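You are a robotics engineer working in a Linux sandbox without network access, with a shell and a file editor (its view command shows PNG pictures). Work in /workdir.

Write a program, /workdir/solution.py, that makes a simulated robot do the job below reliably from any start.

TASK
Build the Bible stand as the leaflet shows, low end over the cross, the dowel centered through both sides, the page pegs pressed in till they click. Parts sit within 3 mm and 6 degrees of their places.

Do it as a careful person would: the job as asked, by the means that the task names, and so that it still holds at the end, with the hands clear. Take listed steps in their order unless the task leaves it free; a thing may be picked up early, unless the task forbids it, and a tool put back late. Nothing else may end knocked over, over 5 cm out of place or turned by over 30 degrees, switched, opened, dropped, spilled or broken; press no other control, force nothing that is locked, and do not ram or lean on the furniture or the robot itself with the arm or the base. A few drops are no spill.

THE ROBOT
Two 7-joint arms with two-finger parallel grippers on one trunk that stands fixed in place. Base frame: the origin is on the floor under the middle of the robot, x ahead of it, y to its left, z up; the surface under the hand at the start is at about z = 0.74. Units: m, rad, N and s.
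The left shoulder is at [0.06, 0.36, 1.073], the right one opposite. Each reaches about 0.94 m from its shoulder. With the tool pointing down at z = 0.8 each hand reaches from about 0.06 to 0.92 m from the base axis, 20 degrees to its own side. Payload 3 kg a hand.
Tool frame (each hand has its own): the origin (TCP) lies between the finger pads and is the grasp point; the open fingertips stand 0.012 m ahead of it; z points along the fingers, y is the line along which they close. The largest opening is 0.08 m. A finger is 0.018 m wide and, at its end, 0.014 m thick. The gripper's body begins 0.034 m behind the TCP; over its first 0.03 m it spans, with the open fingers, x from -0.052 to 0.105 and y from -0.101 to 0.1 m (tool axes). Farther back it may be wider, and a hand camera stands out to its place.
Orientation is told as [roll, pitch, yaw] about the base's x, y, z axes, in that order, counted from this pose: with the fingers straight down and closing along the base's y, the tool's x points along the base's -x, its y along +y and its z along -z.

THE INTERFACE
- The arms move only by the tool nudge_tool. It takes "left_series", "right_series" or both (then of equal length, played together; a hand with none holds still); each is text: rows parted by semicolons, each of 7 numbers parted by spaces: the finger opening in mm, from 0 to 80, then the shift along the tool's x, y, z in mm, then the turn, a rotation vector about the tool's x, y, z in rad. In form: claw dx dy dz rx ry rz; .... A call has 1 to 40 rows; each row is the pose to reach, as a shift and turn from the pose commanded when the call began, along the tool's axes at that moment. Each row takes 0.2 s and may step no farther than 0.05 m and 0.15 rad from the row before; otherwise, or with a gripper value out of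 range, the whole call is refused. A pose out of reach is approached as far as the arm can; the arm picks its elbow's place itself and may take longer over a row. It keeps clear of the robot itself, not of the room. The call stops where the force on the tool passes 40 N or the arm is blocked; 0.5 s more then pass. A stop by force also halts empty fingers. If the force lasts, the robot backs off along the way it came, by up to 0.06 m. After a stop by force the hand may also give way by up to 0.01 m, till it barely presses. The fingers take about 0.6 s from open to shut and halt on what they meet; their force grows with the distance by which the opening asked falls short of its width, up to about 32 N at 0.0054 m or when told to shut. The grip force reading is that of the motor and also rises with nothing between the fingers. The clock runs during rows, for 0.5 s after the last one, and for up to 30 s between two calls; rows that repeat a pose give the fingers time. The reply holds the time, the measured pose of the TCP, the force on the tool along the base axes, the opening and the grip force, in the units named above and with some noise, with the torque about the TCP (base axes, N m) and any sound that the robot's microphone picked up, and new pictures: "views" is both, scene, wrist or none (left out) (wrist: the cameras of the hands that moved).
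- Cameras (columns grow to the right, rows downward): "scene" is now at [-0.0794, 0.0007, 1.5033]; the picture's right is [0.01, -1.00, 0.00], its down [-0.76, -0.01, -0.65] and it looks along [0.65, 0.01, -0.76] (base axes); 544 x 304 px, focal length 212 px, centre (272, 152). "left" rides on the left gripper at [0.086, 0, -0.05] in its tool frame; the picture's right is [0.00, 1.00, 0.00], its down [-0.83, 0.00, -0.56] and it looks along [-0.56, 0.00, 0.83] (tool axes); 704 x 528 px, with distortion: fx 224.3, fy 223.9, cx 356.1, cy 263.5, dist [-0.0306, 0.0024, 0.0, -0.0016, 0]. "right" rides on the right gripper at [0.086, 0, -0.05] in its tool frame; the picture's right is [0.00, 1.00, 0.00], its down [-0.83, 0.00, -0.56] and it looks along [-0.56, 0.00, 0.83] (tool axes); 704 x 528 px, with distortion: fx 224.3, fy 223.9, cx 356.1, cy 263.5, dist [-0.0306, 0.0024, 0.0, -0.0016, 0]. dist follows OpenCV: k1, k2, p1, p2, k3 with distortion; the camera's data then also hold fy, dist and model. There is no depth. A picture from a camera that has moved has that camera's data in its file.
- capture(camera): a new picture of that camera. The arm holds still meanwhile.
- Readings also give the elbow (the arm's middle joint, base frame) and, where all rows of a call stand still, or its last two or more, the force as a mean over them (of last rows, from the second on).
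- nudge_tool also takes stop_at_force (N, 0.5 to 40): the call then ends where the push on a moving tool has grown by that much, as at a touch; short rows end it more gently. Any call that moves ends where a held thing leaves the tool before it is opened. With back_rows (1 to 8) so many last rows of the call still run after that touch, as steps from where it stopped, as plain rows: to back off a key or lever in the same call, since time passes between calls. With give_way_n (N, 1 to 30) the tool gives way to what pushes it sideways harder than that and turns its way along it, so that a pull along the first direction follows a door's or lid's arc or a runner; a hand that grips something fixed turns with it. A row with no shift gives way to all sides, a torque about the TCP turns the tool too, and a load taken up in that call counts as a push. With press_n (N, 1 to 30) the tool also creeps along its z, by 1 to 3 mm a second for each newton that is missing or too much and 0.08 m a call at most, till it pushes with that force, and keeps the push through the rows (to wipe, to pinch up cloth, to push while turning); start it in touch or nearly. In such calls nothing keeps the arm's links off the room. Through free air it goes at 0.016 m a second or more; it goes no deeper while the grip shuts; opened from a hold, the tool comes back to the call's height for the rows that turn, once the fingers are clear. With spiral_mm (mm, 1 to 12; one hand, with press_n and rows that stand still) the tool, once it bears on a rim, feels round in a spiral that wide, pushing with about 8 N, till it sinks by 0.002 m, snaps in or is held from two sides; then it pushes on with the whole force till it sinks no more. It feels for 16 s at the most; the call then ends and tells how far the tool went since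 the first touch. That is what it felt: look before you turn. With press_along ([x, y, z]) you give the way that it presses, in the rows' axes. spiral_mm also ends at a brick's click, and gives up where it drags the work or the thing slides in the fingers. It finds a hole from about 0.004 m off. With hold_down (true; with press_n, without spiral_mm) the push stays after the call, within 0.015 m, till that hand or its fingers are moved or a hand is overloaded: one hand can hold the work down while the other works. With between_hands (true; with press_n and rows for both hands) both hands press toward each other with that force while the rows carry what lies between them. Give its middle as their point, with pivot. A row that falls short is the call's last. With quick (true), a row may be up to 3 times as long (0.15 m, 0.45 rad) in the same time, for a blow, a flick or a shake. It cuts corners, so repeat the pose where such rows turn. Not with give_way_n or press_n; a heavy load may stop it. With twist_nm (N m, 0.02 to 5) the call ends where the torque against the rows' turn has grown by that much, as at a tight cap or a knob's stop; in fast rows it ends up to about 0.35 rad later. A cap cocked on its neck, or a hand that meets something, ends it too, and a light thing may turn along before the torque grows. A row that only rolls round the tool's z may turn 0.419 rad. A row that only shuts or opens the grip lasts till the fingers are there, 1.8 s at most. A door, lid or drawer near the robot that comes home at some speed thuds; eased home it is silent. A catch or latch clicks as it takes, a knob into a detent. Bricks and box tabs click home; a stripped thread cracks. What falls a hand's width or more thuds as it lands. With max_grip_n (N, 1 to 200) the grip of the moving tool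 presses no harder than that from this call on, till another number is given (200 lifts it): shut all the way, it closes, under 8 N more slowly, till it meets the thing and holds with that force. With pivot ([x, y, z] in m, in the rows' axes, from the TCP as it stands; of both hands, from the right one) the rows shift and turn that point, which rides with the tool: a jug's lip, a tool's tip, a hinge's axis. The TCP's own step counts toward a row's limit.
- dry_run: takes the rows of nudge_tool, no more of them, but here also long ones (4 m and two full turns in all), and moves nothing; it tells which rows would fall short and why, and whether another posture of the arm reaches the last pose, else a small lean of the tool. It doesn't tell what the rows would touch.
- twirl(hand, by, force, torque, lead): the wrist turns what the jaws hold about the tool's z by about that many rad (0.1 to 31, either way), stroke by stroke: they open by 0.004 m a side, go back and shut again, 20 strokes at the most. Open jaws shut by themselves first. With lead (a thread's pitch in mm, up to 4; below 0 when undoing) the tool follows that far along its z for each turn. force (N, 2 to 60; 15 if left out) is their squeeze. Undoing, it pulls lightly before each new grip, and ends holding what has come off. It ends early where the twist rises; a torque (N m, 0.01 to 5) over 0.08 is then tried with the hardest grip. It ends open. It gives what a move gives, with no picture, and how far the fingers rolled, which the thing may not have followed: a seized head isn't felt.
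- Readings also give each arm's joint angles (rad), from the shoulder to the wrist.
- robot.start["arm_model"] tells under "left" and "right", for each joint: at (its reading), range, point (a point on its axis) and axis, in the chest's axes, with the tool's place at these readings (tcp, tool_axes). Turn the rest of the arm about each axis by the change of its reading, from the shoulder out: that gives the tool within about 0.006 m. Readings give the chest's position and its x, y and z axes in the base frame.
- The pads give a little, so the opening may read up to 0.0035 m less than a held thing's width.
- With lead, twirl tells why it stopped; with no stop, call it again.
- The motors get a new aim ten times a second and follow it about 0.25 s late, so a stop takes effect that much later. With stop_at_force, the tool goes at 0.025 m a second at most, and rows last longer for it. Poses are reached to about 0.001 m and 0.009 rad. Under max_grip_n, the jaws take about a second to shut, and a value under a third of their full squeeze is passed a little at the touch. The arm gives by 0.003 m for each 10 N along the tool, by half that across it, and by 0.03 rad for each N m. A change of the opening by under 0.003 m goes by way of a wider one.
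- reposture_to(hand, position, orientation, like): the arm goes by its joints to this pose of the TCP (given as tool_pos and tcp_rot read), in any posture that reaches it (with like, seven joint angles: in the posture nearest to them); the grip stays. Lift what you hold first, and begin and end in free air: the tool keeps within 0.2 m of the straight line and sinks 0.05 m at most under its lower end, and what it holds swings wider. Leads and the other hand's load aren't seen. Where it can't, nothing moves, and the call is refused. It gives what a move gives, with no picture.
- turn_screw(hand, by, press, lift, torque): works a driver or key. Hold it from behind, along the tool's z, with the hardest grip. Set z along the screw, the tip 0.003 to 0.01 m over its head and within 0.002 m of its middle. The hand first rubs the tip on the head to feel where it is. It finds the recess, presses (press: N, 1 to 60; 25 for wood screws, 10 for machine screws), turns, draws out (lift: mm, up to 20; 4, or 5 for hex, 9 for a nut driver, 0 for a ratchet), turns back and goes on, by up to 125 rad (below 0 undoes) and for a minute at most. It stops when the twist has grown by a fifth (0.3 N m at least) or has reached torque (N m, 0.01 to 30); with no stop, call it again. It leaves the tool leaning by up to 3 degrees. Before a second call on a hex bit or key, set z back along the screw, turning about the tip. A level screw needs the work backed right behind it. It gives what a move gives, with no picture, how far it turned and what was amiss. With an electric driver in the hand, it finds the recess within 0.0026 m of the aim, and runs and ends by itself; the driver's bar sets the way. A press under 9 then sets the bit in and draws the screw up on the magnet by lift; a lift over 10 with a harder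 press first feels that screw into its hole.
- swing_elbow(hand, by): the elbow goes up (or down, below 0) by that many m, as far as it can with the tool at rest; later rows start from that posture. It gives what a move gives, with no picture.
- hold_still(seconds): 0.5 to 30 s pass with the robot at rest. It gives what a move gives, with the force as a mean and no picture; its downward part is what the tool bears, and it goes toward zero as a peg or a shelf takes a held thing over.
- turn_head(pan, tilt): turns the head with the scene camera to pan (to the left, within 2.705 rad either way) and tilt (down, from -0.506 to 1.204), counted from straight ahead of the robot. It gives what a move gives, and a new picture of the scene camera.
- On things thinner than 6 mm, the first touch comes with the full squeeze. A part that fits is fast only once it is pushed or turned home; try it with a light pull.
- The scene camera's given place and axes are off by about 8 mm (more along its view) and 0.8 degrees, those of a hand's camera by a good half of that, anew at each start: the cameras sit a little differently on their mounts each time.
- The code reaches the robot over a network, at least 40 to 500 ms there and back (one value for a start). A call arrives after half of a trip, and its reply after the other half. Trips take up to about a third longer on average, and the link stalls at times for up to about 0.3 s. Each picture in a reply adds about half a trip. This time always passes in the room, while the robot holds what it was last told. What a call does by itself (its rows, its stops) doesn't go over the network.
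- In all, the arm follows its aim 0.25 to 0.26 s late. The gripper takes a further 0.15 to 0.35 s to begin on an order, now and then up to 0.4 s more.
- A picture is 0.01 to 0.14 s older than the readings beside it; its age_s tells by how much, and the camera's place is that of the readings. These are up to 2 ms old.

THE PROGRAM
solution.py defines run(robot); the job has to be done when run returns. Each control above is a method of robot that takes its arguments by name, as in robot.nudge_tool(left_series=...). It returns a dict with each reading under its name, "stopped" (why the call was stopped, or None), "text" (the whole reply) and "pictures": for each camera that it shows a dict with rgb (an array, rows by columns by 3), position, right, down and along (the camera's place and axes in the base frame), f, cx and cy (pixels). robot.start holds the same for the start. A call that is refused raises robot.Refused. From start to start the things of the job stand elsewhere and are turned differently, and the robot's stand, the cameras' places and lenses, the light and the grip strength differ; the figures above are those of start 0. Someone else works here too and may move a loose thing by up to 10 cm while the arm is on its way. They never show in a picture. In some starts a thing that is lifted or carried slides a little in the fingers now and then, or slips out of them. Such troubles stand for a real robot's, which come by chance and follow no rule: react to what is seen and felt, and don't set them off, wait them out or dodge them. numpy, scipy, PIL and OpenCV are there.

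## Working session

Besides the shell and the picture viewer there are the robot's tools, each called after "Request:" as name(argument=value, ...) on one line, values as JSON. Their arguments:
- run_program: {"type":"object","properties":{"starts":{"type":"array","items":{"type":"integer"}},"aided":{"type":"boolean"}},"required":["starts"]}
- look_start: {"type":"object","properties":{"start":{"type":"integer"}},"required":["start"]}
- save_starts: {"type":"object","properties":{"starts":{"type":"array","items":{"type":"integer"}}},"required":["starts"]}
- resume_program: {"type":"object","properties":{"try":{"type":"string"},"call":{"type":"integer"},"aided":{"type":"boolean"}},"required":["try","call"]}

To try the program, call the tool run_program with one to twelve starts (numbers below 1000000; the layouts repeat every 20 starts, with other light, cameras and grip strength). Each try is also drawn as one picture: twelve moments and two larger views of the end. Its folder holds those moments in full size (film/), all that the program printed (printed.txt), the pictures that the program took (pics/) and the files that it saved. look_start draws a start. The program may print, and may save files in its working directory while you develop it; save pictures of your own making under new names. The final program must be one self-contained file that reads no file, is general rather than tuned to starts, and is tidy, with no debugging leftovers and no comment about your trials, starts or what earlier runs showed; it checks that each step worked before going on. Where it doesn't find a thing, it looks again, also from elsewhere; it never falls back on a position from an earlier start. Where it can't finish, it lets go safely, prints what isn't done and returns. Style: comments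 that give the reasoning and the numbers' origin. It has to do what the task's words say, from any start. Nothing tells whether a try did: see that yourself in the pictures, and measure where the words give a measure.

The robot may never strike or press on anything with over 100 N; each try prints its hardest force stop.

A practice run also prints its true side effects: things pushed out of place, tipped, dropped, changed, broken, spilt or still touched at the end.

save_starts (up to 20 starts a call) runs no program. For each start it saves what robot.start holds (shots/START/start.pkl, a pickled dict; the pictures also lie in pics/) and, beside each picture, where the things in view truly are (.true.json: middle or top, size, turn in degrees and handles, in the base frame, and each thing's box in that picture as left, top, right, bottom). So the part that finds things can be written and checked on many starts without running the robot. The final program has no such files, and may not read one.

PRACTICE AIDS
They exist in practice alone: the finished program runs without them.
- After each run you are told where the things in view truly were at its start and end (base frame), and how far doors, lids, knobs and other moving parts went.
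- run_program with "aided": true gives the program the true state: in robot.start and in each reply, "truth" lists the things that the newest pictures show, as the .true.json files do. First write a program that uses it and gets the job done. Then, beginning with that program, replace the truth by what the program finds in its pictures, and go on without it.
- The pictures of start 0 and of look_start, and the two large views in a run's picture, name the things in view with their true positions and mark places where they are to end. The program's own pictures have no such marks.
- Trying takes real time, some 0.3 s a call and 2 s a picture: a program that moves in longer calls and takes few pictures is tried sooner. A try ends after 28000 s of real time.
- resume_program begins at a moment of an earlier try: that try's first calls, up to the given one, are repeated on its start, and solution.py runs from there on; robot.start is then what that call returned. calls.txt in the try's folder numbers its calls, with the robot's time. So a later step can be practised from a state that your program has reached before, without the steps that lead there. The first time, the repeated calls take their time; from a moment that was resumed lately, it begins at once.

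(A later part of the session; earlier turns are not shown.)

```bash
cd /workdir; ls; wc -l src/*; cat src/a_geom.py src/b_parts.py
```

```text
__pycache__
dev
pics
runs
shots
solution.py
src
start0
  254 src/a_geom.py
  128 src/b_parts.py
  200 src/c_vision.py
  159 src/d_volume.py
  197 src/e_arms.py
  261 src/f_world.py
  193 src/g_plan.py
  349 src/h_task.py
 1741 total
import heapq
from functools import cache, cached_property
from itertools import product

import cv2
import numpy as np
from numpy.linalg import inv
from scipy.optimize import least_squares
from scipy.spatial.transform import Rotation

MM = 1e-3
DEG = np.pi / 180
TABLE = 0.74
X, Y, Z = np.eye(3)


class Trouble(Exception):
    """A step did not work out."""


# --------------------------------------------------------------------------
# Poses are 4 x 4 matrices.
# --------------------------------------------------------------------------

def pose(position=(0, 0, 0), axes=None):
    T = np.eye(4)
    T[:3, 3] = position
    if axes is not None:
        T[:3, :3] = axes
    return T


def shift(x=0.0, y=0.0, z=0.0):
    return pose((x, y, z))


def turn(axis, angle):
    return pose(axes=cv2.Rodrigues(np.asarray(axis, float) * angle)[0])


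def twist(six):
    """The pose given by a shift and a rotation vector."""
    return pose(six[:3], cv2.Rodrigues(np.asarray(six[3:], float))[0])


def untwist(T):
    return np.r_[T[:3, 3], Rotation.from_matrix(T[:3, :3]).as_rotvec()]


def apply(T, points):
    return np.asarray(points, float) @ T[:3, :3].T + T[:3, 3]


def unit(v):
    return v / (np.linalg.norm(v, axis=-1, keepdims=True) + 1e-12)


def heading(v):
    return np.arctan2(v[1], v[0])


def wrap(angle):
    return (angle + np.pi) % (2 * np.pi) - np.pi


def apart(A, B):
    """Distance and angle between two poses."""
    d = untwist(inv(A) @ B)
    return np.linalg.norm(d[:3]), np.linalg.norm(d[3:])


def frame_of(position, z, x):
    """The pose with this z axis whose x axis comes nearest to `x`."""
    z = unit(z)
    y = unit(np.cross(z, x))
    return pose(position, np.c_[np.cross(y, z), y, z])


# --------------------------------------------------------------------------
# Shapes: edges to look for, and convex blocks that hide things and may be hit.
# A block is six planes (outward normal, offset).
# --------------------------------------------------------------------------

def block(x0, x1, y0, y1, z0, z1, rise=0.0):
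    """A box in mm; its top is z1 at x0 and climbs by `rise` per unit of x."""
    k = np.hypot(1, rise)
    planes = np.array([[-1, 0, 0, x0], [1, 0, 0, -x1], [0, -1, 0, y0], [0, 1, 0, -y1], [0, 0, -1, z0],
                       [-rise / k, 0, 1 / k, (rise * x0 - z1) / k]], float)
    return planes * [1, 1, 1, MM]


def placed(blocks, T):
    return np.asarray(blocks) @ inv(T)


def distances(points, blocks):
    """Lower bound of the distance of each point from the blocks; below zero inside one."""
    return (blocks[..., :3] @ points.T + blocks[..., 3:]).max(1).min(0, initial=1.0)


def clearance(points, blocks):
    return distances(points, blocks).min(initial=1.0)


def free_share(eye, points, blocks, slack=0.4 * MM):
    """How much of the way from the eye to each point is clear of the blocks (grazing by `slack` is free)."""
    start = (blocks[..., :3] @ eye + blocks[..., 3] + slack)[..., None]
    rate = blocks[..., :3] @ (points - eye).T
    cut = -start / np.where(np.abs(rate) < 1e-12, 1e-12, rate)
    enter = np.where(rate < 0, cut, 0).max(1)
    leave = np.where(rate >= 0, cut, 1).min(1)
    return np.where(enter < leave, enter, 1).min(0, initial=1)


def hidden(eye, points, blocks, slack=0.4 * MM):
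    return free_share(eye, points, blocks, slack) < 1


class Shape:
    """Edge samples of a part in its own frame. Sizes are given in mm."""

    def __init__(self, name, blocks, rounding=0.0):
        self.name, self.blocks, self.rounding = name, np.array(blocks), rounding * MM
        self.samples = np.zeros((0, 4, 3))      # point, tangent, the normals of its two faces
        self.labels = []
        self.rings = np.zeros((0, 3))           # turned parts: height, radius, slope of the outline
        self.symmetries = [np.eye(4)]           # the turns that leave it as it is

    def line(self, a, b, n1, n2, label, step=3.0):
        a, b = np.array(a, float), np.array(b, float)
        length = np.linalg.norm(b - a)
        if length < 4:
            return
        # 1.5 mm from the corners, where edges run together in the picture.
        share = np.linspace(1.5, length - 1.5, max(3, round(length / step))) / length
        rows = [[(a + (b - a) * s) * MM, (b - a) / length, n1, n2] for s in share]
        self.samples = np.concatenate([self.samples, rows])
        self.labels += [label] * len(rows)

    def loop(self, corners, normal, label, step=3.0):
        """A mark or an opening on one face."""
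        for i, a in enumerate(corners):
            self.line(a, corners[(i + 1) % len(corners)], normal, normal, f"{label}{i}", step)

    def circle(self, centre, radius, normal, label, rim=False, count=20):
        """The mouth of a hole, or with `rim` the end of a cylinder."""
        u = unit(np.cross(normal, [0.3, 0.5, 0.8]))
        v = np.cross(normal, u)
        for a in np.arange(count) * 2 * np.pi / count:
            out = u * np.cos(a) + v * np.sin(a)
            row = [(centre + radius * out) * MM, np.cross(normal, out), normal, out if rim else normal]
            self.samples = np.concatenate([self.samples, [row]])
            self.labels.append(label)

    def board(self, outline, thickness, step=3.0):
        """A board cut to an anticlockwise (x, z) outline, with y across it."""
        P = np.array([[x, 0, z] for x, z in outline], float)
        normals = [np.cross(Y, unit(b - a)) for a, b in zip(P, np.roll(P, -1, 0))]
        h = Y * thickness / 2
        for i, (a, b) in enumerate(zip(P, np.roll(P, -1, 0))):
            self.line(a + h, b + h, normals[i], Y, f"e{i}", step)
            self.line(b - h, a - h, normals[i], -Y, f"e{i}", step)
            self.line(a - h, a + h, normals[i], normals[i - 1], f"c{i}", 1.5)

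    @cached_property
    def points(self):
        """Points on the edges and round the rings."""
        around = np.arange(8) * np.pi / 4
        rings = [(r * np.cos(a), r * np.sin(a), z) for z, r, _ in self.rings for a in around]
        return np.r_[self.samples[:, 0], np.reshape(rings, (-1, 3))]

    @cached_property
    def middle(self):
        return (self.points.min(0) + self.points.max(0)) / 2

    @cached_property
    def probes(self):
        """Points spread evenly inside the shape, 3 to 8 mm outside it, and along its edges."""
        low, high = self.points.min(0) - 8 * MM, self.points.max(0) + 8 * MM
        points = low + (high - low) * (np.arange(4000)[:, None] * [0.8191725, 0.6710436, 0.5497005] % 1)
        gap = distances(points, self.blocks)
        return points[gap < -0.3 * MM][:90], points[gap > 3 * MM][:60], self.points[::1 + len(self.points) // 90]

    @cached_property
    def levers(self):
        """About how far its ends lie from each of its axes."""
        variance = self.probes[0].var(0)
        return 1.7 * np.sqrt(variance.sum() - variance)

    @property
    def turned(self):
        return len(self.rings) > 0

    def edges(self, eye):
        """Points and tangents of the edges that face an eye (in the part's frame), and their labels."""
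        point, tangent, n1, n2 = self.samples.transpose(1, 0, 2)
        look = unit(eye - point)
        facing = np.array([(look * n1).sum(1), (look * n2).sum(1)])
        # A rounded edge shows in its middle if both faces are seen, else where the line of sight touches it.
        middle, square = unit(n1 + n2), (n1 * n2).sum(1, keepdims=True)
        touch = unit(np.cross(tangent, look))
        touch *= np.sign((touch * middle).sum(1, keepdims=True))
        out = np.where(facing.min(0)[:, None] > 0.05, middle, touch)
        convex = (np.cross(n1, n2) * tangent).sum(1, keepdims=True) > 0.1
        point = point + convex * self.rounding * (out - (n1 + n2) / (1 + square))
        keep = facing.max(0) > 0.12
        point, tangent, labels = point[keep], tangent[keep], np.array(self.labels)[keep]
        if not self.turned:
            keep = ~hidden(eye, point, self.blocks)
            return point[keep], tangent[keep], labels[keep]
        # The outline of a turned part is where the line of sight touches each ring.
        z, r, slope = self.rings.T
        cos = (r + slope * (eye[2] - z)) / max(np.hypot(eye[0], eye[1]), 1e-6)
        seen = np.abs(cos) < 0.95
        for side in (-1, 1):
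            a = heading(eye) + side * np.arccos(cos[seen])
            out = np.c_[np.cos(a), np.sin(a), 0 * a]
            point = np.r_[point, out * r[seen, None] + Z * z[seen, None]]
            tangent = np.r_[tangent, unit(out * slope[seen, None] + Z)]
            labels = np.r_[labels, ["outline"] * seen.sum()]
        keep = ~hidden(eye, point, self.blocks, slack=1.5 * MM)
        return point[keep], tangent[keep], labels[keep]


class Part:
    """A shape in a pose; `seat` is set once it is mounted."""

    def __init__(self, shape, place):
        self.shape, self.pose, self.seat = shape, place, None

    def blocks(self):
        return placed(self.shape.blocks, self.pose)

    def points(self):
        return apply(self.pose, self.shape.points)

    def middle(self):
        return apply(self.pose, self.shape.middle)

    def gap(self, other):
        """How near the two come to each other; below zero if they overlap."""
        T = inv(self.pose) @ other.pose
        return min(clearance(apply(T, other.shape.points), self.shape.blocks),
                   clearance(apply(inv(T), self.shape.points), other.shape.blocks))

    def twins(self):
        """The poses that mean the same. Of a turned part, the first has its x axis pointing down."""
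        T = frame_of(self.pose[:3, 3], self.pose[:3, 2], 0.02 * X - Z) if self.shape.turned else self.pose
        return [T @ S for S in self.shape.symmetries]

    def twin(self, near):
        """The one of them that is turned most like another pose."""
        T = max(self.twins(), key=lambda T: (T * near)[:3, :3].sum())
        return frame_of(T[:3, 3], T[:3, 2], near[:3, 0]) if self.shape.turned else T


# --------------------------------------------------------------------------
# The kit, in mm, measured in close pictures.
# --------------------------------------------------------------------------

SLOT_Y = 65.0           # the sides stand this far from the middle of the plinth
TAB = 13.5              # the tab under a side
NOTCHES = (-58.0, -18.0, 20.0, 58.0)    # along a side: the ledge's, then the three rails'
NOTCH_DEPTH = 18.0      # under the sloped edge
LAP = 14.0              # depth of the notches in a rail and in the ledge
HOLE = np.array([36.0, 0.0, 33.5])      # the dowel's hole in a side
PEG_Y = 40.0            # the holes in the ledge
PIN = 10.0


def slope_top(x):
    """Height of a side's sloped edge over its shoulders."""
    return 80.6 + 0.6 * x


def make_plinth():
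    """Origin in the middle of the top, x away from the cross."""
    s = Shape("plinth", [block(-80, 80, -100, 100, -22, 0)], 2.0)
    s.board([(-80, -22), (80, -22), (80, 0), (-80, 0)], 200, step=4)
    for y in (-SLOT_Y, SLOT_Y):
        s.loop([(x, y + dy, -0.3) for x, dy in ((-45.6, -5), (45.6, -5), (45.6, 5), (-45.6, 5))], Z, f"slot{y:+.0f}_")
    half = [(-70.8, 2.6), (-47.5, 2.6), (-47.5, 11.7), (-42.3, 11.7), (-42.3, 2.6), (-33.5, 2.6)]
    s.loop([(x, y, 0.3) for x, y in half] + [(x, -y, 0.3) for x, y in half[::-1]], Z, "cross", step=1.5)
    return s


def make_side():
    """Origin between the shoulders, x toward the high end."""
    outline = [(-75, 0), (-45, 0), (-45, -TAB), (45, -TAB), (45, 0), (75, 0), (75, slope_top(75))]
    blocks, right = [block(-45, 45, -4.5, 4.5, -TAB, 1)], 75
    for x in NOTCHES[::-1]:
        half = 6.35 if x == NOTCHES[0] else 4.85
        a, b, floor = x + half, x - half, slope_top(x) - NOTCH_DEPTH
        outline += [(a, slope_top(a)), (a, floor), (b, floor), (b, slope_top(b))]
        blocks += [block(a, right, -4.5, 4.5, 0, slope_top(a), 0.6), block(b - 1, a + 1, -4.5, 4.5, 0, floor)]
        right = b
    s = Shape("side", blocks + [block(-75, right, -4.5, 4.5, 0, slope_top(-75), 0.6)], 0.8)
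    s.board(outline + [(-75, slope_top(-75))], 9)
    for side in (-1, 1):
        s.circle(HOLE + side * 4.5 * Y, 5.6, side * Y, "hole")
    return s


def make_bar(name, height, thickness):
    """A rail or the ledge. Origin in the middle of the top, x along it."""
    h, low, lap = thickness / 2, -height, LAP - height
    s = Shape(name, [block(-100, 100, -h, h, lap, 0)] +
              [block(a, b, -h, h, low, lap + 1) for a, b in ((-100, -70.2), (-59.8, 59.8), (70.2, 100))], 0.8)
    s.board([(-100, low), (-70.2, low), (-70.2, lap), (-59.8, lap), (-59.8, low), (59.8, low), (59.8, lap),
             (70.2, lap), (70.2, low), (100, low), (100, 0), (-100, 0)], thickness, step=4)
    s.height, s.thickness = height, thickness
    s.symmetries.append(turn(Z, np.pi))
    return s


def make_ledge():
    s = make_bar("ledge", 54, 12)
    for x in (-PEG_Y, PEG_Y):
        s.circle(X * x, 3.3, Z, f"hole{x:+.0f}")
    return s


def make_dowel():
    """Origin in the middle, z along it."""
    s = Shape("dowel", [block(-5, 5, -5, 5, -90, 90)])
    s.rings = np.array([(z * MM, 5 * MM, 0) for z in np.linspace(-85, 85, 58)])
    for end in (-1, 1):
        s.circle(Z * 90 * end, 3.5, Z * end, f"end{end}", rim=True, count=16)
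        s.circle(Z * 88.5 * end, 5, Z * end, f"bevel{end}", rim=True, count=40)
    s.symmetries = [turn(Z, a * DEG) @ turn(X, flip) for a in range(0, 360, 8) for flip in (0, np.pi)]
    return s


def make_peg():
    """Origin at the shoulder over the pin, z toward the knob."""
    s = Shape("peg", [block(-5.7, 5.7, -5.7, 5.7, 0, 25), block(-2.2, 2.2, -2.2, 2.2, -PIN, 1)])
    s.rings = np.array([(z * MM, 5.75 * MM, 0) for z in np.linspace(1.5, 15, 10)] +
                       [(z * MM, 2.25 * MM, 0) for z in np.linspace(-8, -1.5, 6)] +
                       [(z * MM, 5.75 * MM, 0) for z in (21.5, 22.5)])
    s.circle(Z * 0.0, 5.75, -Z, "shoulder", rim=True, count=16)
    s.circle(Z * -PIN, 1.6, -Z, "tip", rim=True, count=10)
    s.circle(Z * 24.3, 5.0, Z, "top", rim=True, count=16)
    s.symmetries = [turn(Z, a * DEG) for a in range(0, 360, 15)]
    return s


PLINTH, SIDE, RAIL, LEDGE = make_plinth(), make_side(), make_bar("rail", 30, 9), make_ledge()
DOWEL, PEG = make_dowel(), make_peg()


# --------------------------------------------------------------------------
# The hand, in its tool frame: the given sizes, filled in from pictures of it.
# --------------------------------------------------------------------------

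DOWN = pose(axes=np.diag([-1.0, 1.0, -1.0]))    # the tool at roll = pitch = yaw = 0
LENS = pose((0.086, 0, -0.05), [[0, -0.8268, -0.5625], [1, 0, 0], [0, -0.5625, 0.8268]])
LENS_ELEVATION = np.arctan2(0.8268, 0.5625)     # how far below the horizon the camera then looks
CAMERA_BOXES = [3, 4]
GROOVE = 4 * MM         # a shallow groove crosses the pads this far ahead of the TCP
FINGERTIP = 11.5 * MM   # ahead of the TCP
FINGER = 9 * MM         # half its width


@cache
def hand_shape(opening):
    """Boxes in mm: body, flange, rear box, camera, its stalk, wrist, then each finger in four steps."""
    boxes = [(-22, 22, -103, 103, -108, -34), (-31, 31, -35, 35, -110, -60), (-53, -25, -18, 18, -82, -42),
             (74, 112, -16, 16, -84, -47), (30, 85, -6, 6, -98, -72), (-46, 46, -92, 92, -150, -108),
             (-48, 48, -48, 48, -260, -150)]
    h = opening / 2
    for x, inner, outer, z0, z1 in ((9, 0, 14.5, -7, 11.5), (10, 5, 20, -14, -7), (10.5, 9, 24, -19, -14),
                                    (11, 12, 26.5, -34, -19)):
        boxes += [(-x, x, h + inner, h + outer, z0, z1), (-x, x, -h - outer, -h - inner, z0, z1)]
    s = Shape("hand", [block(*box) for box in boxes])
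    corners = np.array([[*product(box[:2], box[2:4], box[4:])] for box in boxes])
    s.points = MM * np.concatenate([np.linspace(box[i], box[i + k], 2 + int(np.abs(box[i + k] - box[i]).max() / 20))
                                    for box in corners for i in range(8) for k in (1, 2, 4) if not i & k])
    return s


def hand(tool, opening):
    return Part(hand_shape(round(opening)), tool)
```

```bash
cd /workdir; cat src/c_vision.py
```

```text
# --------------------------------------------------------------------------
# Seeing: the known shapes are fitted to the edges in the pictures.
# --------------------------------------------------------------------------

class View:
    """A picture, the pose of its camera, and what of the hands is in its way."""

    def __init__(self, picture, nominal, mount, blockers):
        self.nominal, self.eye, self.blockers = nominal, nominal @ mount, blockers
        self.focal = np.array([picture["f"], picture.get("fy", picture["f"])])
        self.centre = np.array([picture["cx"], picture["cy"]]) - 0.5     # given from the corner of a pixel
        self.dist = np.array(picture.get("dist", np.zeros(5)), float)
        self.rgb = np.ascontiguousarray(picture["rgb"], np.uint8)
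        self.image = cv2.GaussianBlur(self.rgb.astype(np.float32), (0, 0), 0.6)

    def pixels(self, points):
        """Pixels of points in the camera's frame, by OpenCV's lens model."""
        depth = np.maximum(points[..., 2], 1e-3)
        x, y = np.clip(points[..., 0] / depth, -2.2, 2.2), np.clip(points[..., 1] / depth, -2.2, 2.2)
        k1, k2, p1, p2, k3 = self.dist
        r2 = x * x + y * y
        g = 1 + r2 * (k1 + r2 * (k2 + r2 * k3))
        return np.stack([x * g + 2 * p1 * x * y + p2 * (r2 + 2 * x * x),
                         y * g + p1 * (r2 + 2 * y * y) + 2 * p2 * x * y], -1) * self.focal + self.centre

    def project(self, points):
        return self.pixels(apply(inv(self.eye), points))

    def rays(self, uv):
        """Directions in the camera's frame."""
        flat = (np.asarray(uv, float).reshape(-1, 1, 2) - self.centre) / self.focal
        flat = cv2.undistortPointsIter(flat, np.eye(3), self.dist, None, None, (cv2.TERM_CRITERIA_COUNT, 10, 0))[:, 0]
        return unit(np.c_[flat, np.ones(len(flat))])

    def depths(self, blocks, step):
        """How far each pixel sees before one of the blocks, 2 m at most; worked out in squares of `step` pixels."""
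        rows, columns = self.rgb.shape[:2]
        uv = np.stack(np.meshgrid(np.arange(step / 2, columns, step), np.arange(step / 2, rows, step)), -1)
        rays = self.rays(uv)
        shares = free_share(self.eye[:3, 3], apply(self.eye, 2 * rays / rays[:, 2:]), blocks)
        return cv2.resize(2 * shares.reshape(uv.shape[:2]).astype(np.float32), (columns, rows), interpolation=cv2.INTER_NEAREST)

    def free(self):
        """The pixels that no hand covers, with 8 pixels to spare."""
        return cv2.erode(self.depths(self.blockers, 8), np.ones((17, 17))) == 2

    def inside(self, uv, margin=5):
        rows, columns = self.image.shape[:2]
        return ((uv > margin) & (uv < [columns - margin, rows - margin])).all(-1)

    def edge_strength(self, uv, normal, reach):
        """Colour change per pixel along each normal, in half pixels from -reach to reach, and the brightness."""
        steps = np.arange(-2 * reach - 1, 2 * reach + 2) * 0.5
        along = normal[:, ::-1] * [1, -1]
        colour = 0
        for t in (-1.2, 0, 1.2):
            at = ((uv + t * along)[:, None] + steps[:, None] * normal[:, None]).astype(np.float32)
            colour += cv2.remap(self.image, at, None, cv2.INTER_CUBIC, borderMode=cv2.BORDER_REPLICATE) / 3
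        return np.linalg.norm(colour[:, 2:] - colour[:, :-2], axis=2), colour[:, 1:-1].mean(2)


class Sight:
    """One shape in one view. `place(x)` is its pose, and `eye(x)` the camera's, for the unknowns x."""

    def __init__(self, view, shape, place, blockers=(), eye=None):
        self.view, self.shape, self.place = view, shape, place
        self.eye = eye or (lambda x: view.eye)
        self.blockers = np.concatenate([view.blockers, np.reshape(blockers, (-1, 6, 4))])

    def measure(self, x, reach):
        """For the visible edge samples: how they move with x, and the edges found within `reach` pixels."""
        T, eye = self.place(x), self.eye(x)
        point, tangent, label = self.shape.edges(apply(inv(T), eye[:3, 3]))
        to_camera = inv(eye) @ T
        seen = apply(to_camera, point)
        uv = self.view.pixels(seen)
        along = self.view.pixels(apply(to_camera, point + MM * tangent)) - uv
        # Nearer than 4 cm, the 0.3 mm that a shape may be off come to 2 pixels.
        keep = self.view.inside(uv) & (np.linalg.norm(along, axis=1) > 0.2) & (np.linalg.norm(seen, axis=1) > 0.04)
        keep[keep] = ~hidden(eye[:3, 3], apply(T, point[keep]), self.blockers, slack=-0.7 * MM)
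        self.uv, self.label, point = uv[keep], label[keep], point[keep]
        self.point = point
        self.normal = unit(along[keep])[:, ::-1] * [1, -1]
        if not keep.any():
            return np.zeros((0, len(x))), np.zeros((0, 4 * reach + 1)), np.zeros((0, 4 * reach + 1))
        moved = [self.view.pixels(apply(inv(self.eye(x + d)) @ self.place(x + d), point)) for d in 1e-5 * np.eye(len(x))]
        rates = ((np.array(moved) - self.uv) * self.normal).sum(2).T / 1e-5
        return (rates, *self.view.edge_strength(self.uv, self.normal, reach))


def find_peaks(strength, brightness):
    """Place (pixels from the middle) and quality (0 to 1) of each peak of the edge strength."""
    left, mid, right = strength[:, :-2], strength[:, 1:-1], strength[:, 2:]
    fine = 0.5 * (left - right) / np.minimum(left - 2 * mid + right, -1e-6)
    place = (np.arange(mid.shape[1]) - mid.shape[1] // 2 + np.clip(fine, -0.5, 0.5)) * 0.5
    # Grain and wood figure give about 1.5 levels a pixel, more where it is bright.
    floor = 2.5 + 0.03 * brightness[:, 1:-1]
    return place, np.where((mid > left) & (mid >= right), mid ** 2 / (mid ** 2 + floor ** 2), 0)


class Fit:
    """Finds the unknowns x that lay the sights' edges on the pictures' edges.

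    `spread` is the standard deviation of x known beforehand. A random search over
    that range picks the right edges, then least squares gives a fraction of a pixel.
    `support` is the share of the visible edge length that was found.
    """

    def __init__(self, sights, spread, search=True):
        self.sights, self.spread = sights, np.array(spread, float)
        self.x = np.zeros(len(self.spread))
        self.support, self.count, self.error = 0.0, 0, self.spread
        if not self.measure(2):
            return
        if search:
            self.search()
        for width in (1.5, 0.8, 0.6):
            if self.measure(4):
                self.refine(width)

    def measure(self, reach):
        self.rates, strength, brightness = map(np.concatenate, zip(*(s.measure(self.x, reach) for s in self.sights)))
        self.count = len(self.rates)
        if self.count >= 8:
            self.place, self.quality = find_peaks(strength, brightness)
        return self.count >= 8

    def search(self):
        reach = int(np.clip(2.5 * np.percentile(np.linalg.norm(self.rates * self.spread, axis=1), 97) + 2, 4, 40))
        self.measure(reach)
        random = np.random.default_rng(0)
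        loose = inv(self.rates.T @ self.rates / self.count + np.diag(0.05 / self.spread ** 2))
        # Some 350 samples will do, if the few that tell a thing no other tells (a rail's ends) are among them.
        worth = 3 + ((self.rates @ loose) * self.rates).sum(1)
        some = random.random(self.count) < 350 * worth / worth.sum()
        rates, quality = self.rates[some], np.pad(self.quality[some], ((0, 0), (6, 6)))
        row, middle = np.arange(len(rates)), quality.shape[1] // 2
        # Later rounds try near the best guesses, in steps shaped by what moves the edges.
        step = np.linalg.cholesky(inv(rates.T @ rates / len(rates) + np.diag(4 / self.spread ** 2)))
        guesses = random.normal(size=(4000, len(self.x))) * self.spread
        for width in (max(reach / 8, 1.5), max(reach / 14, 1.1), 1.0, 0.7):
            blur = np.exp(-0.5 * (np.arange(-15, 16) * 0.5 / width) ** 2)
            table = np.minimum(cv2.filter2D(quality, -1, blur[None], borderType=cv2.BORDER_CONSTANT), 1)
            index = np.clip(np.rint(2 * guesses @ rates.T).astype(int) + middle, 0, 2 * middle)
            score = table[row, index].mean(1) - 0.004 * ((guesses / self.spread) ** 2).sum(1)
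            best = guesses[np.argsort(-score)[:60]]
            near = np.repeat(best, 40, 0)
            guesses = np.r_[best, near + 0.8 * width * random.normal(size=near.shape) @ step.T]
        self.x = self.x + best[0]

    def refine(self, width):
        row, step = np.arange(self.count), np.zeros(len(self.x))
        for _ in range(6):
            miss = self.place - (self.rates @ step)[:, None]
            weight = self.quality * np.exp(-0.5 * (miss / width) ** 2)
            pick = weight.argmax(1)
            self.miss, self.weight = miss[row, pick], weight[row, pick]
            # Neighbouring samples err together, so each counts as if good to 1 pixel only.
            normal = (self.rates.T * self.weight) @ self.rates + np.diag(1 / self.spread ** 2)
            pull = self.rates.T @ (self.weight * self.miss) - (self.x + step) / self.spread ** 2
            step = step + np.linalg.solve(normal, pull)
        self.x = self.x + step
        self.covariance = np.linalg.inv(normal)
        self.error = np.sqrt(np.diag(self.covariance))
        self.support = self.weight.mean()


def calibrate(views):
    """How a hand's camera sits on its mount, from points matched between its pictures.

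    The two rays to one point must meet. The views are turned far against each other,
    which tells all six numbers of the mount to about 0.2 mm and 0.5 mrad.
    """
    sift = cv2.SIFT_create(contrastThreshold=0.015, enable_precise_upscale=True)
    features = []
    for view in views:
        points, marks = sift.detectAndCompute(cv2.cvtColor(view.rgb, cv2.COLOR_RGB2GRAY), view.free().astype(np.uint8))
        features.append((view.rays(cv2.KeyPoint_convert(points)), marks) if len(points) > 1 else None)
    pairs = [(i, j, features[i][0][a.queryIdx], features[j][0][a.trainIdx])
             for i in range(len(views)) for j in range(i) if features[i] and features[j]
             for a, b in cv2.BFMatcher().knnMatch(features[i][1], features[j][1], k=2) if a.distance < 0.75 * b.distance]
    if len(pairs) < 50:
        raise Trouble("the pictures have too little in common to check the camera")
    first, second, ray1, ray2 = map(np.array, zip(*pairs))
    nominal = np.array([view.nominal for view in views])

    def misses(x, keep):
        eyes = nominal @ twist(x)
        a, b = eyes[first[keep]], eyes[second[keep]]
        u, v = np.einsum("nij,nj->ni", a[:, :3, :3], ray1[keep]), np.einsum("nij,nj->ni", b[:, :3, :3], ray2[keep])
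        across_u, across_v = np.cross(a[:, :3, 3] - b[:, :3, 3], u), np.cross(a[:, :3, 3] - b[:, :3, 3], v)
        return views[0].focal[0] * (u * across_v).sum(1) / np.sqrt((across_u ** 2 + across_v ** 2).sum(1))

    x = np.zeros(6)
    for pixels in (10, 3, 1.2):
        keep = np.abs(misses(x, slice(None))) < pixels
        x = least_squares(misses, x, loss="cauchy", f_scale=pixels / 3, x_scale=0.01, args=(keep,)).x
    return twist(x)
```

```bash
cd /workdir; cat src/d_volume.py src/e_arms.py
```

```text
# --------------------------------------------------------------------------
# Finding: the pictures vote on what each cell of space over the table is made of.
# --------------------------------------------------------------------------

# Mean and deviation of log(red / green), log(blue / green) and log(green), less the table's.
# Measured against the table like this, they hold in any light and for any camera.
# Sheen trades red for blue, so the second has the first added to it, times the last number.
COLOURS = {"table": ((0.01, 0.0, -0.15), (0.06, 0.07, 0.75), 0),
           "pale": ((0.42, 0.33, 0.15), (0.10, 0.08, 0.5), 1.55),
           "red": ((0.85, 0.31, -0.9), (0.22, 0.16, 0.8), 0.85),
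           "dark": ((0.56, 0.41, -0.7), (0.14, 0.11, 0.55), 1.2),
           "brass": ((0.36, -1.0, -0.3), (0.14, 0.40, 0.7), 0)}
MATERIALS = {PLINTH: "dark", SIDE: "red", LEDGE: "dark", RAIL: "pale", DOWEL: "pale", PEG: "brass"}


class Volume:
    CELL = 3 * MM
    CORNER = np.array([0.21, -0.60, TABLE + CELL / 2])
    SIZE = (200, 360, 88)

    def __init__(self, views, known):
        nx, ny, nz = self.SIZE
        self.ground = self.CORNER + self.CELL * np.stack(np.meshgrid(range(nx), range(ny), 0, indexing="ij"), -1)[:, :, 0]
        votes, full = np.zeros((nz, nx, ny, 8), np.uint8), 255 // len(views)
        for view in views:
            camera = np.array([[view.focal[0], 0, view.centre[0]], [0, view.focal[1], view.centre[1]], [0, 0, 1]])
            plain = cv2.initUndistortRectifyMap(camera, view.dist, None, camera, view.rgb.shape[1::-1], cv2.CV_32FC1)
            maps, depths = (cv2.remap(image, *plain, cv2.INTER_NEAREST) for image in (self.classify(view, full), view.depths(known, 4)))
            to_image = camera @ inv(view.eye)[:3]
            for k in range(nz):
                # Columns of a layer run along y, rows along x.
                H = np.c_[to_image[:, [1, 0]] * self.CELL, to_image @ np.r_[self.CORNER + k * self.CELL * Z, 1]]
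                layer, limit = (cv2.warpPerspective(image, H, (ny, nx), flags=cv2.WARP_INVERSE_MAP) for image in (maps, depths))
                # A picture has no say about what lies behind the parts already known.
                depth = H[2, 0] * np.arange(ny) + H[2, 1] * np.arange(nx)[:, None] + H[2, 2]
                cv2.add(votes[k], layer, votes[k], ((depth > 0.03) & (depth < limit)).astype(np.uint8))
        votes = np.ascontiguousarray(votes.transpose(3, 1, 2, 0))
        seen = np.maximum(votes[6], np.float32(3.3 * full))     # fewer than four pictures prove little
        green = votes[0] / seen
        # The floor has the colours of wood, so only what is over the table counts.
        top = cv2.morphologyEx((green[..., 0] > 0.4).astype(np.uint8), cv2.MORPH_OPEN, np.ones((5, 5)))
        column, row, columns, rows = cv2.boundingRect(top)
        table = cv2.rectangle(0 * top, (column, row, columns, rows + 40), 1, cv2.FILLED)     # its back may be hidden
        self.edges = (votes[7] / seen).astype(np.float16)
        # A cell through which a camera sees the table is empty, so that vote counts double.
        shares = [np.clip(votes[i] / seen - 2 * green, -0.3, 1).astype(np.float16) for i in range(1, 6)]
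        # Other things are columns of other colours that reach down to the table.
        filled = np.cumsum(np.where(shares.pop() > 0.6, 1, -3), 2, dtype=np.int16)
        heights = (filled.argmax(2) + 1) * (filled.max(2) > 0) * cv2.erode(table, np.ones((21, 21)), borderValue=0)
        heights = cv2.morphologyEx(heights.astype(np.uint8), cv2.MORPH_OPEN, np.ones((3, 3)))
        # The leaflet shows the parts in their colours, so it goes by its wide foot; from there it rises by 2.7 to 1.
        foot = cv2.morphologyEx(np.uint8((heights > 2) & (self.ground[..., 0] > 0.56)), cv2.MORPH_OPEN, np.ones((1, 51)))
        behind = np.maximum.accumulate(foot).cumsum(0)
        self.heights = np.clip(2.7 * behind, heights, nz).astype(np.uint8)
        open_to = (cv2.dilate(table, np.ones((9, 9))) > 0) & (behind < 4)
        open_to[[0, -1]], open_to[:, [0, -1]] = False, False
        self.safe = cv2.erode(np.uint8(open_to), np.ones((41, 41)), borderValue=0) > 0
        self.votes = {name: share * open_to[..., None] for name, share in zip([*COLOURS][1:], shares)}

    def clutter(self):
        """Points on the skin of the other things."""
        level, inner = np.arange(self.SIZE[2]), cv2.erode(self.heights, np.ones((3, 3)))
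        skin = (level < self.heights[..., None]) & (level >= inner[..., None].astype(int) - 1)
        skin[1::2], skin[:, 1::2] = False, False
        return self.points(skin)

    def spots(self):
        """Points on the table, 3 cm apart and 6 cm from its edges and the leaflet."""
        return self.ground[::10, ::10][self.safe[::10, ::10]]

    def classify(self, view, full):
        """For each pixel, up to `full` points for each colour, for none of them, for counting at all, and for an edge."""
        free, log = view.free(), np.log(view.image + 1)
        colour = np.dstack([log[..., 0] - log[..., 1], log[..., 2] - log[..., 1], log[..., 1]])
        uv = view.project(self.ground[::2, ::2].reshape(-1, 3))
        column, row = uv[view.inside(uv)].astype(int).T
        ground = colour[row, column][free[row, column]]
        # Warm or cold light trades red for blue; the table's excess of green, about 0.27, stays.
        ground = ground[np.abs(ground[:, 0] + ground[:, 1] + 0.29) < 0.12]
        maps = np.zeros(free.shape + (8,), np.uint8)
        if len(ground) > 50:
            colour -= np.median(ground, 0).astype(np.float32)
            misses = [(colour + np.float32(sheen * Y) * colour[..., :1] - np.float32(mean)) / np.float32(deviation)
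                      for mean, deviation, sheen in COLOURS.values()]
            likeness = np.dstack([np.exp(-0.25 * (miss ** 2).sum(2) ** 1.5) for miss in misses])
            change = np.sqrt(sum(cv2.Sobel(view.image, -1, *axis, scale=1 / 8) ** 2 for axis in ((0, 1), (1, 0))).sum(2))
            edges = change ** 2 / (change ** 2 + (5 + 0.06 * view.image.mean(2)) ** 2)
            maps[:] = np.rint(full * np.dstack([likeness, likeness.max(2) < 0.25, free, edges])) * free[..., None]
        return maps

    def cells(self, points):
        index = np.rint((points - self.CORNER) / self.CELL).astype(np.intp)
        return np.ravel_multi_index(tuple(np.moveaxis(index, -1, 0)), self.SIZE, mode="clip")

    def points(self, mask):
        return self.CORNER + self.CELL * np.argwhere(mask)

    def tally(self, shape, poses):
        """For each pose: the shape's material inside it and just outside, the edges, and its height over the table."""
        votes, means = self.votes[MATERIALS[shape]], []
        for points, cells, below in zip(shape.probes, (votes, votes, self.edges), (-1.5, 0, 0)):
            points = points @ poses[:, :3, :3].transpose(0, 2, 1) + poses[:, None, :3, 3]
            means.append(np.where(points[..., 2] < TABLE - 2 * MM, below, cells.ravel()[self.cells(points)]).mean(1, dtype=np.float32))
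        return *means, points[..., 2].min(1) - TABLE

    def score(self, shape, poses):
        inside, outside, edges, height = self.tally(shape, poses)
        return 1.3 * inside - 0.6 * np.maximum(outside, 0) + edges - 3 * np.clip(height - 25 * MM, 0, 0.1)

    def explain(self, part):
        """Takes the votes away in and around a part that has been found."""
        corners = part.points()
        low, high = np.clip((np.array([corners.min(0), corners.max(0)]) - self.CORNER) / self.CELL + [[-3], [4]], 0, self.SIZE).astype(int)
        points = self.points(np.ones(high - low)) + low * self.CELL
        near = self.cells(points[distances(points, part.blocks()) < 5 * MM])
        for votes in self.votes.values():
            votes.ravel()[near] = 0

    def climb(self, shape, poses, random, leaning):
        """Betters each pose by ever smaller random steps; returns them, best first."""
        count, middle = len(poses), shape.probes[0].mean(0)
        for step in np.repeat([12, 6, 3, 1.5], 4) * MM:
            moves = random.normal(size=(2, count, 25, 3)) * (random.random((2, count, 25, 3)) < 0.4) * step
            moves[:, :, 0] = 0
            shifts, turns = moves[0], moves[1] / shape.levers if leaning else moves[1] * Z / shape.levers.max()
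            turns = Rotation.from_rotvec(turns.reshape(-1, 3)).as_matrix().reshape(count, 25, 3, 3)
            children, axes = np.repeat(poses[:, None], 25, 1), poses[:, None, :3, :3]
            children[..., :3, :3] = axes @ turns if leaning else turns @ axes
            children[..., :3, 3] += (axes @ (middle + shifts)[..., None])[..., 0] - children[..., :3, :3] @ middle
            scores = self.score(shape, children.reshape(-1, 4, 4)).reshape(count, 25)
            poses = children[np.arange(count), scores.argmax(1)]
        return poses[np.argsort(-scores.max(1))]

    def search(self, shape, random, wrong, leaning):
        """The likeliest places of a shape, best first: random guesses, of which the best climb uphill.

        Unless `leaning`, it stands or lies square to the table, which leaves far less to try.
        """
        votes, inside, count = self.votes[MATERIALS[shape]], shape.probes[0], 30000
        seeds, middle = self.points(votes > max(0.3, 0.5 * votes.max())), inside.mean(0)
        if not len(seeds):
            return []
        angles = random.uniform(-np.pi, np.pi, (count, 3)) * [1, 0.2, 1]
        if not leaning:
            angles[:, 1:] = random.integers(4, size=(count, 2)) * [shape is PEG, shape is not PLINTH] * np.pi / 2
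        poses = np.tile(np.eye(4), (count, 1, 1))
        poses[:, :3, :3] = Rotation.from_euler("ZYX", angles).as_matrix() @ turn(Y, np.pi / 2 * shape.turned)[:3, :3]
        poses[:, :3, 3] = random.choice(seeds, count) - np.einsum("nij,nj->ni", poses[:, :3, :3], random.choice(inside, count))
        poses = poses[np.argsort(-np.concatenate([self.score(shape, some) for some in np.split(poses, 10)]))[:3000]]
        # No more than 4 from each 3 cm cube go on, lest one place take all the turns.
        cubes = (poses @ np.r_[middle, 1] // 0.03) @ [1, 100, 10000, 0]
        poses = self.climb(shape, poses[np.tril(cubes == cubes[:, None]).sum(1) <= 4][:120], random, leaning)
        found = []
        for T in poses:
            if all(np.linalg.norm(apply(T, middle) - apply(other, middle)) > 15 * MM for other in found + wrong):
                found.append(T)
        return found


# --------------------------------------------------------------------------
# Moving an arm.
# --------------------------------------------------------------------------

PARKED = [-0.17, -0.66, 0, 2.61, 0, 1.19, -0.17]     # from the arm's model: elbow straight up, wrist unwound


def hand_pose(position, yaw=0.0, pitch=0.0, roll=0.0):
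    return pose(position, Rotation.from_euler("xyz", [roll, pitch, yaw]).as_matrix()) @ DOWN


def hand_angles(tool):
    """Yaw, pitch and roll."""
    R = tool @ DOWN
    return np.array([heading(R[:, 0]), -np.arcsin(np.clip(R[2, 0], -1, 1)), np.arctan2(R[2, 1], R[2, 2])])


def eye_pose(position, yaw, elevation):
    """The tool's pose that puts its camera at this position, looking so far below the horizon."""
    axes = hand_pose((0, 0, 0), yaw, elevation - LENS_ELEVATION)
    return shift(*(position - apply(axes, LENS[:3, 3]))) @ axes


def raised(T, height):
    return shift(z=max(0.0, height - T[2, 3])) @ T


def aloft(tool):
    """The pose, raised till the hand clears the stand, which is 148 mm tall."""
    return shift(z=max(0.0, TABLE + 0.175 - hand(tool, 80).points()[:, 2].min())) @ tool


def path(stops, pace):
    """Rows on straight lines through the stops, with one more at each, lest the arm cut the corner.

    The yaw is swept as a number, so the wrist never winds up.
    """
    poses = []
    for start, goal in zip(stops, stops[1:]):
        if poses and np.allclose(start, goal):
            continue
        a, b = np.r_[start[:3, 3], hand_angles(start)], np.r_[goal[:3, 3], hand_angles(goal)]
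        count = int(max(np.linalg.norm(b[:3] - a[:3]) / pace, np.abs(b[3:] - a[3:]).sum() / 0.13)) + 1
        poses += [hand_pose(row[:3], *row[3:]) for row in np.linspace(a, b, count + 1)[1:]] + [goal]
    return poses


class Arm:
    """Moves are worked out from the measured pose, so errors do not add up."""

    def __init__(self, robot, name):
        self.robot, self.name = robot, name
        self.sign = 1 if name == "left" else -1
        self.other, self.opening, self.clicked = None, 80.0, False
        self.hindered = 0                       # how often the other arm was in its way
        self.mount, self.offsets = np.eye(4), []
        self.part, self.grip = None, None       # what it holds, and the pose of that in the tool's frame
        self.read(robot.start)

    def read(self, reply):
        self.tool = hand_pose(reply[self.name + "_tool_pos"], *reply[self.name + "_tcp_rot"][::-1])
        self.width, self.force = reply[self.name + "_gripper_width"] / MM, reply[self.name + "_wrist_force"]
        self.joints, self.elbow = np.array(reply[self.name + "_joint angles"]), reply[self.name + "_elbow"]
        if self.part and self.width < 2:
            part, self.part = self.part, None
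            raise Trouble(f"the {part.shape.name} slipped out of the fingers")
        if self.part:
            self.part.pose = self.tool @ self.grip

    def series(self, poses):
        rows = [untwist(inv(self.tool) @ T) / [MM, MM, MM, 1, 1, 1] for T in poses]
        return {self.name + "_series": "; ".join(f"{self.opening:.1f} " + " ".join(f"{v:.4f}" for v in row) for row in rows)}

    def play(self, poses, **options):
        """Runs one row for each pose; returns why it stopped early, or None."""
        for first in range(0, len(poses), 40):
            reply = self.robot.nudge_tool(**self.series(poses[first:first + 40]), views="none", **options)
            self.clicked |= any(sound in reply["text"] for sound in ("snap", "click"))
            self.hindered += "other arm" in reply["text"]
            self.read(reply)
            self.other.read(reply)
            if reply["stopped"]:
                return reply["stopped"]
        return None

    def strain(self, tool, lean=65):
        """A cost for how awkward a pose is. Near the table the hand may lean 65 degrees before the arm's links come too low."""
        yaw, pitch, _ = hand_angles(tool) / DEG
        slant = np.arccos(np.clip(-tool[2, 2], -1, 1)) / DEG
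        if not -175 < self.sign * yaw < 95 or abs(pitch) > 65 or slant > lean:     # the yaw's limits are the last joint's
            return np.inf
        return abs(self.sign * yaw + 20) / 60 + (slant / 45) ** 2 + 15 * max(0, -self.sign * tool[1, 3])

    def reaches(self, *goals):
        """Whether the arm could travel to the first goal, and go on to the others."""
        poses = path([self.tool, aloft(self.tool), aloft(goals[0]), *goals], 45 * MM)
        return "fall short" not in self.robot.dry_run(**self.series(poses[::-1][::1 + len(poses) // 40][::-1]))["text"]

    def move(self, *goals, pace=45 * MM, exact=True):
        """Through free air; the last pose is repeated till the arm, which lags by 0.25 s, is at rest.

        Rows count from the commanded pose, which lies off the measured one after a push; hence the second go.
        """
        for _ in range(2):
            poses, goals = path([self.tool, *goals], pace), goals[-1:]
            stopped = self.play(poses + poses[-1:])
            if stopped:
                raise Trouble(f"the {self.name} arm was stopped: {stopped}")
            distance, angle = apart(self.tool, goals[0])
            if not exact or distance < 6 * MM and angle < 4 * DEG:
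                return
        raise Trouble(f"the {self.name} arm does not reach where it should")

    def travel(self, goal, exact=True):
        """Up, across and down."""
        self.move(aloft(self.tool), aloft(goal), goal, exact=exact)

    def raise_elbow(self):
        """Left to itself, the elbow may drift over to the other arm; straight up it is 0.3 m or more from the middle."""
        if self.sign * self.elbow[1] < 0.2 or self.elbow[2] < 1.25:
            self.read(self.robot.swing_elbow(hand=self.name, by=0.3))

    def park(self):
        """To the side, and into one and the same posture, so that no twist of the joints is carried from step to step."""
        goal = hand_pose((0.40, 0.42 * self.sign, TABLE + 0.36))
        for _ in range(3):
            if apart(self.tool, goal)[0] > 10 * MM:
                self.travel(goal, exact=False)
                self.raise_elbow()
        if np.abs(self.joints - PARKED).max() > 0.3:
            self.read(self.robot.reposture_to(hand=self.name, position=goal[:3, 3].tolist(), orientation=[0, 0, 0], like=PARKED))
        self.hindered = 0

    def settle(self, goal, tip=(0, 0, 0), way=Z, tolerance=0.35 * MM):
        """Brings a point that rides with the tool onto the line through its goal along `way`.

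        The arm answers in steps of about 1 mm and 9 mrad, so this corrects by a share of
        the measured error till that is small, and leaves the turn alone once it is within a step.
        It does not go on against something that it feels.
        """
        for attempt in range(14):
            miss = apply(goal, tip) - apply(self.tool, tip)
            angles = untwist(inv(self.tool) @ goal)[3:]
            angles[np.abs(angles) < (0.005 if attempt < 8 else 0.009)] = 0
            along = miss @ way
            if unit(miss) @ self.force < -2.5:
                return
            if not angles.any() and abs(along) < 1.2 * MM and np.linalg.norm(miss - along * way) < tolerance * (1 + attempt / 10):
                return
            share = 1.0 if np.linalg.norm(miss) > 2 * MM else 0.6
            aim = shift(*share * miss) @ self.tool @ shift(*tip) @ twist(np.r_[0, 0, 0, 0.8 * angles]) @ inv(shift(*tip))
            if self.play(path([self.tool, aim], 8 * MM), stop_at_force=12):
                raise Trouble(f"the {self.name} hand met something while lining up")

    def slide(self, vector, pace, force, **options):
        """A straight move that ends at a touch; returns whether it did.

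        A stop takes 0.25 s, and the arm pushes 3 N harder for each mm it goes on,
        so where a touch is likely the pace (m a row) should be about 1 mm.
        """
        count = int(np.linalg.norm(vector) / pace) + 1
        poses = [shift(*vector * min(1, k / count)) @ self.tool for k in range(1, count + 3)]
        return self.play(poses, stop_at_force=force, **options) is not None

    def fingers(self, opening):
        self.opening = min(opening, 80)
        self.play([self.tool] * 4)

    def hold(self, part, grip):
        self.part, self.grip = part, grip
        part.pose = self.tool @ grip

    def release(self, gap=10):
        self.part = None
        self.fingers(self.width + gap)

    def back_off(self, distance=0.035):
        self.move(self.tool @ shift(z=-distance), pace=8 * MM, exact=False)

    def blocks(self):
        return hand(self.tool, self.width).blocks()

    def remount(self, mount, views):
        self.mount = mount
        for view in views:
            view.eye = view.nominal @ mount

    def capture(self):
        """A picture's camera data are steadier than the readings, but lie beside them by a fixed offset."""
        picture = self.robot.capture(camera=self.name)["pictures"][self.name]
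        axes = Rotation.from_matrix(np.c_[picture["right"], picture["down"], picture["along"]]).as_matrix()
        self.offsets.append(picture["position"] - apply(self.tool, LENS[:3, 3]))
        nominal = pose(picture["position"] - np.mean(self.offsets, 0), axes)
        own = np.delete(self.blocks(), CAMERA_BOXES, 0)
        return View(picture, nominal, self.mount, np.concatenate([own, self.other.blocks()]))
```

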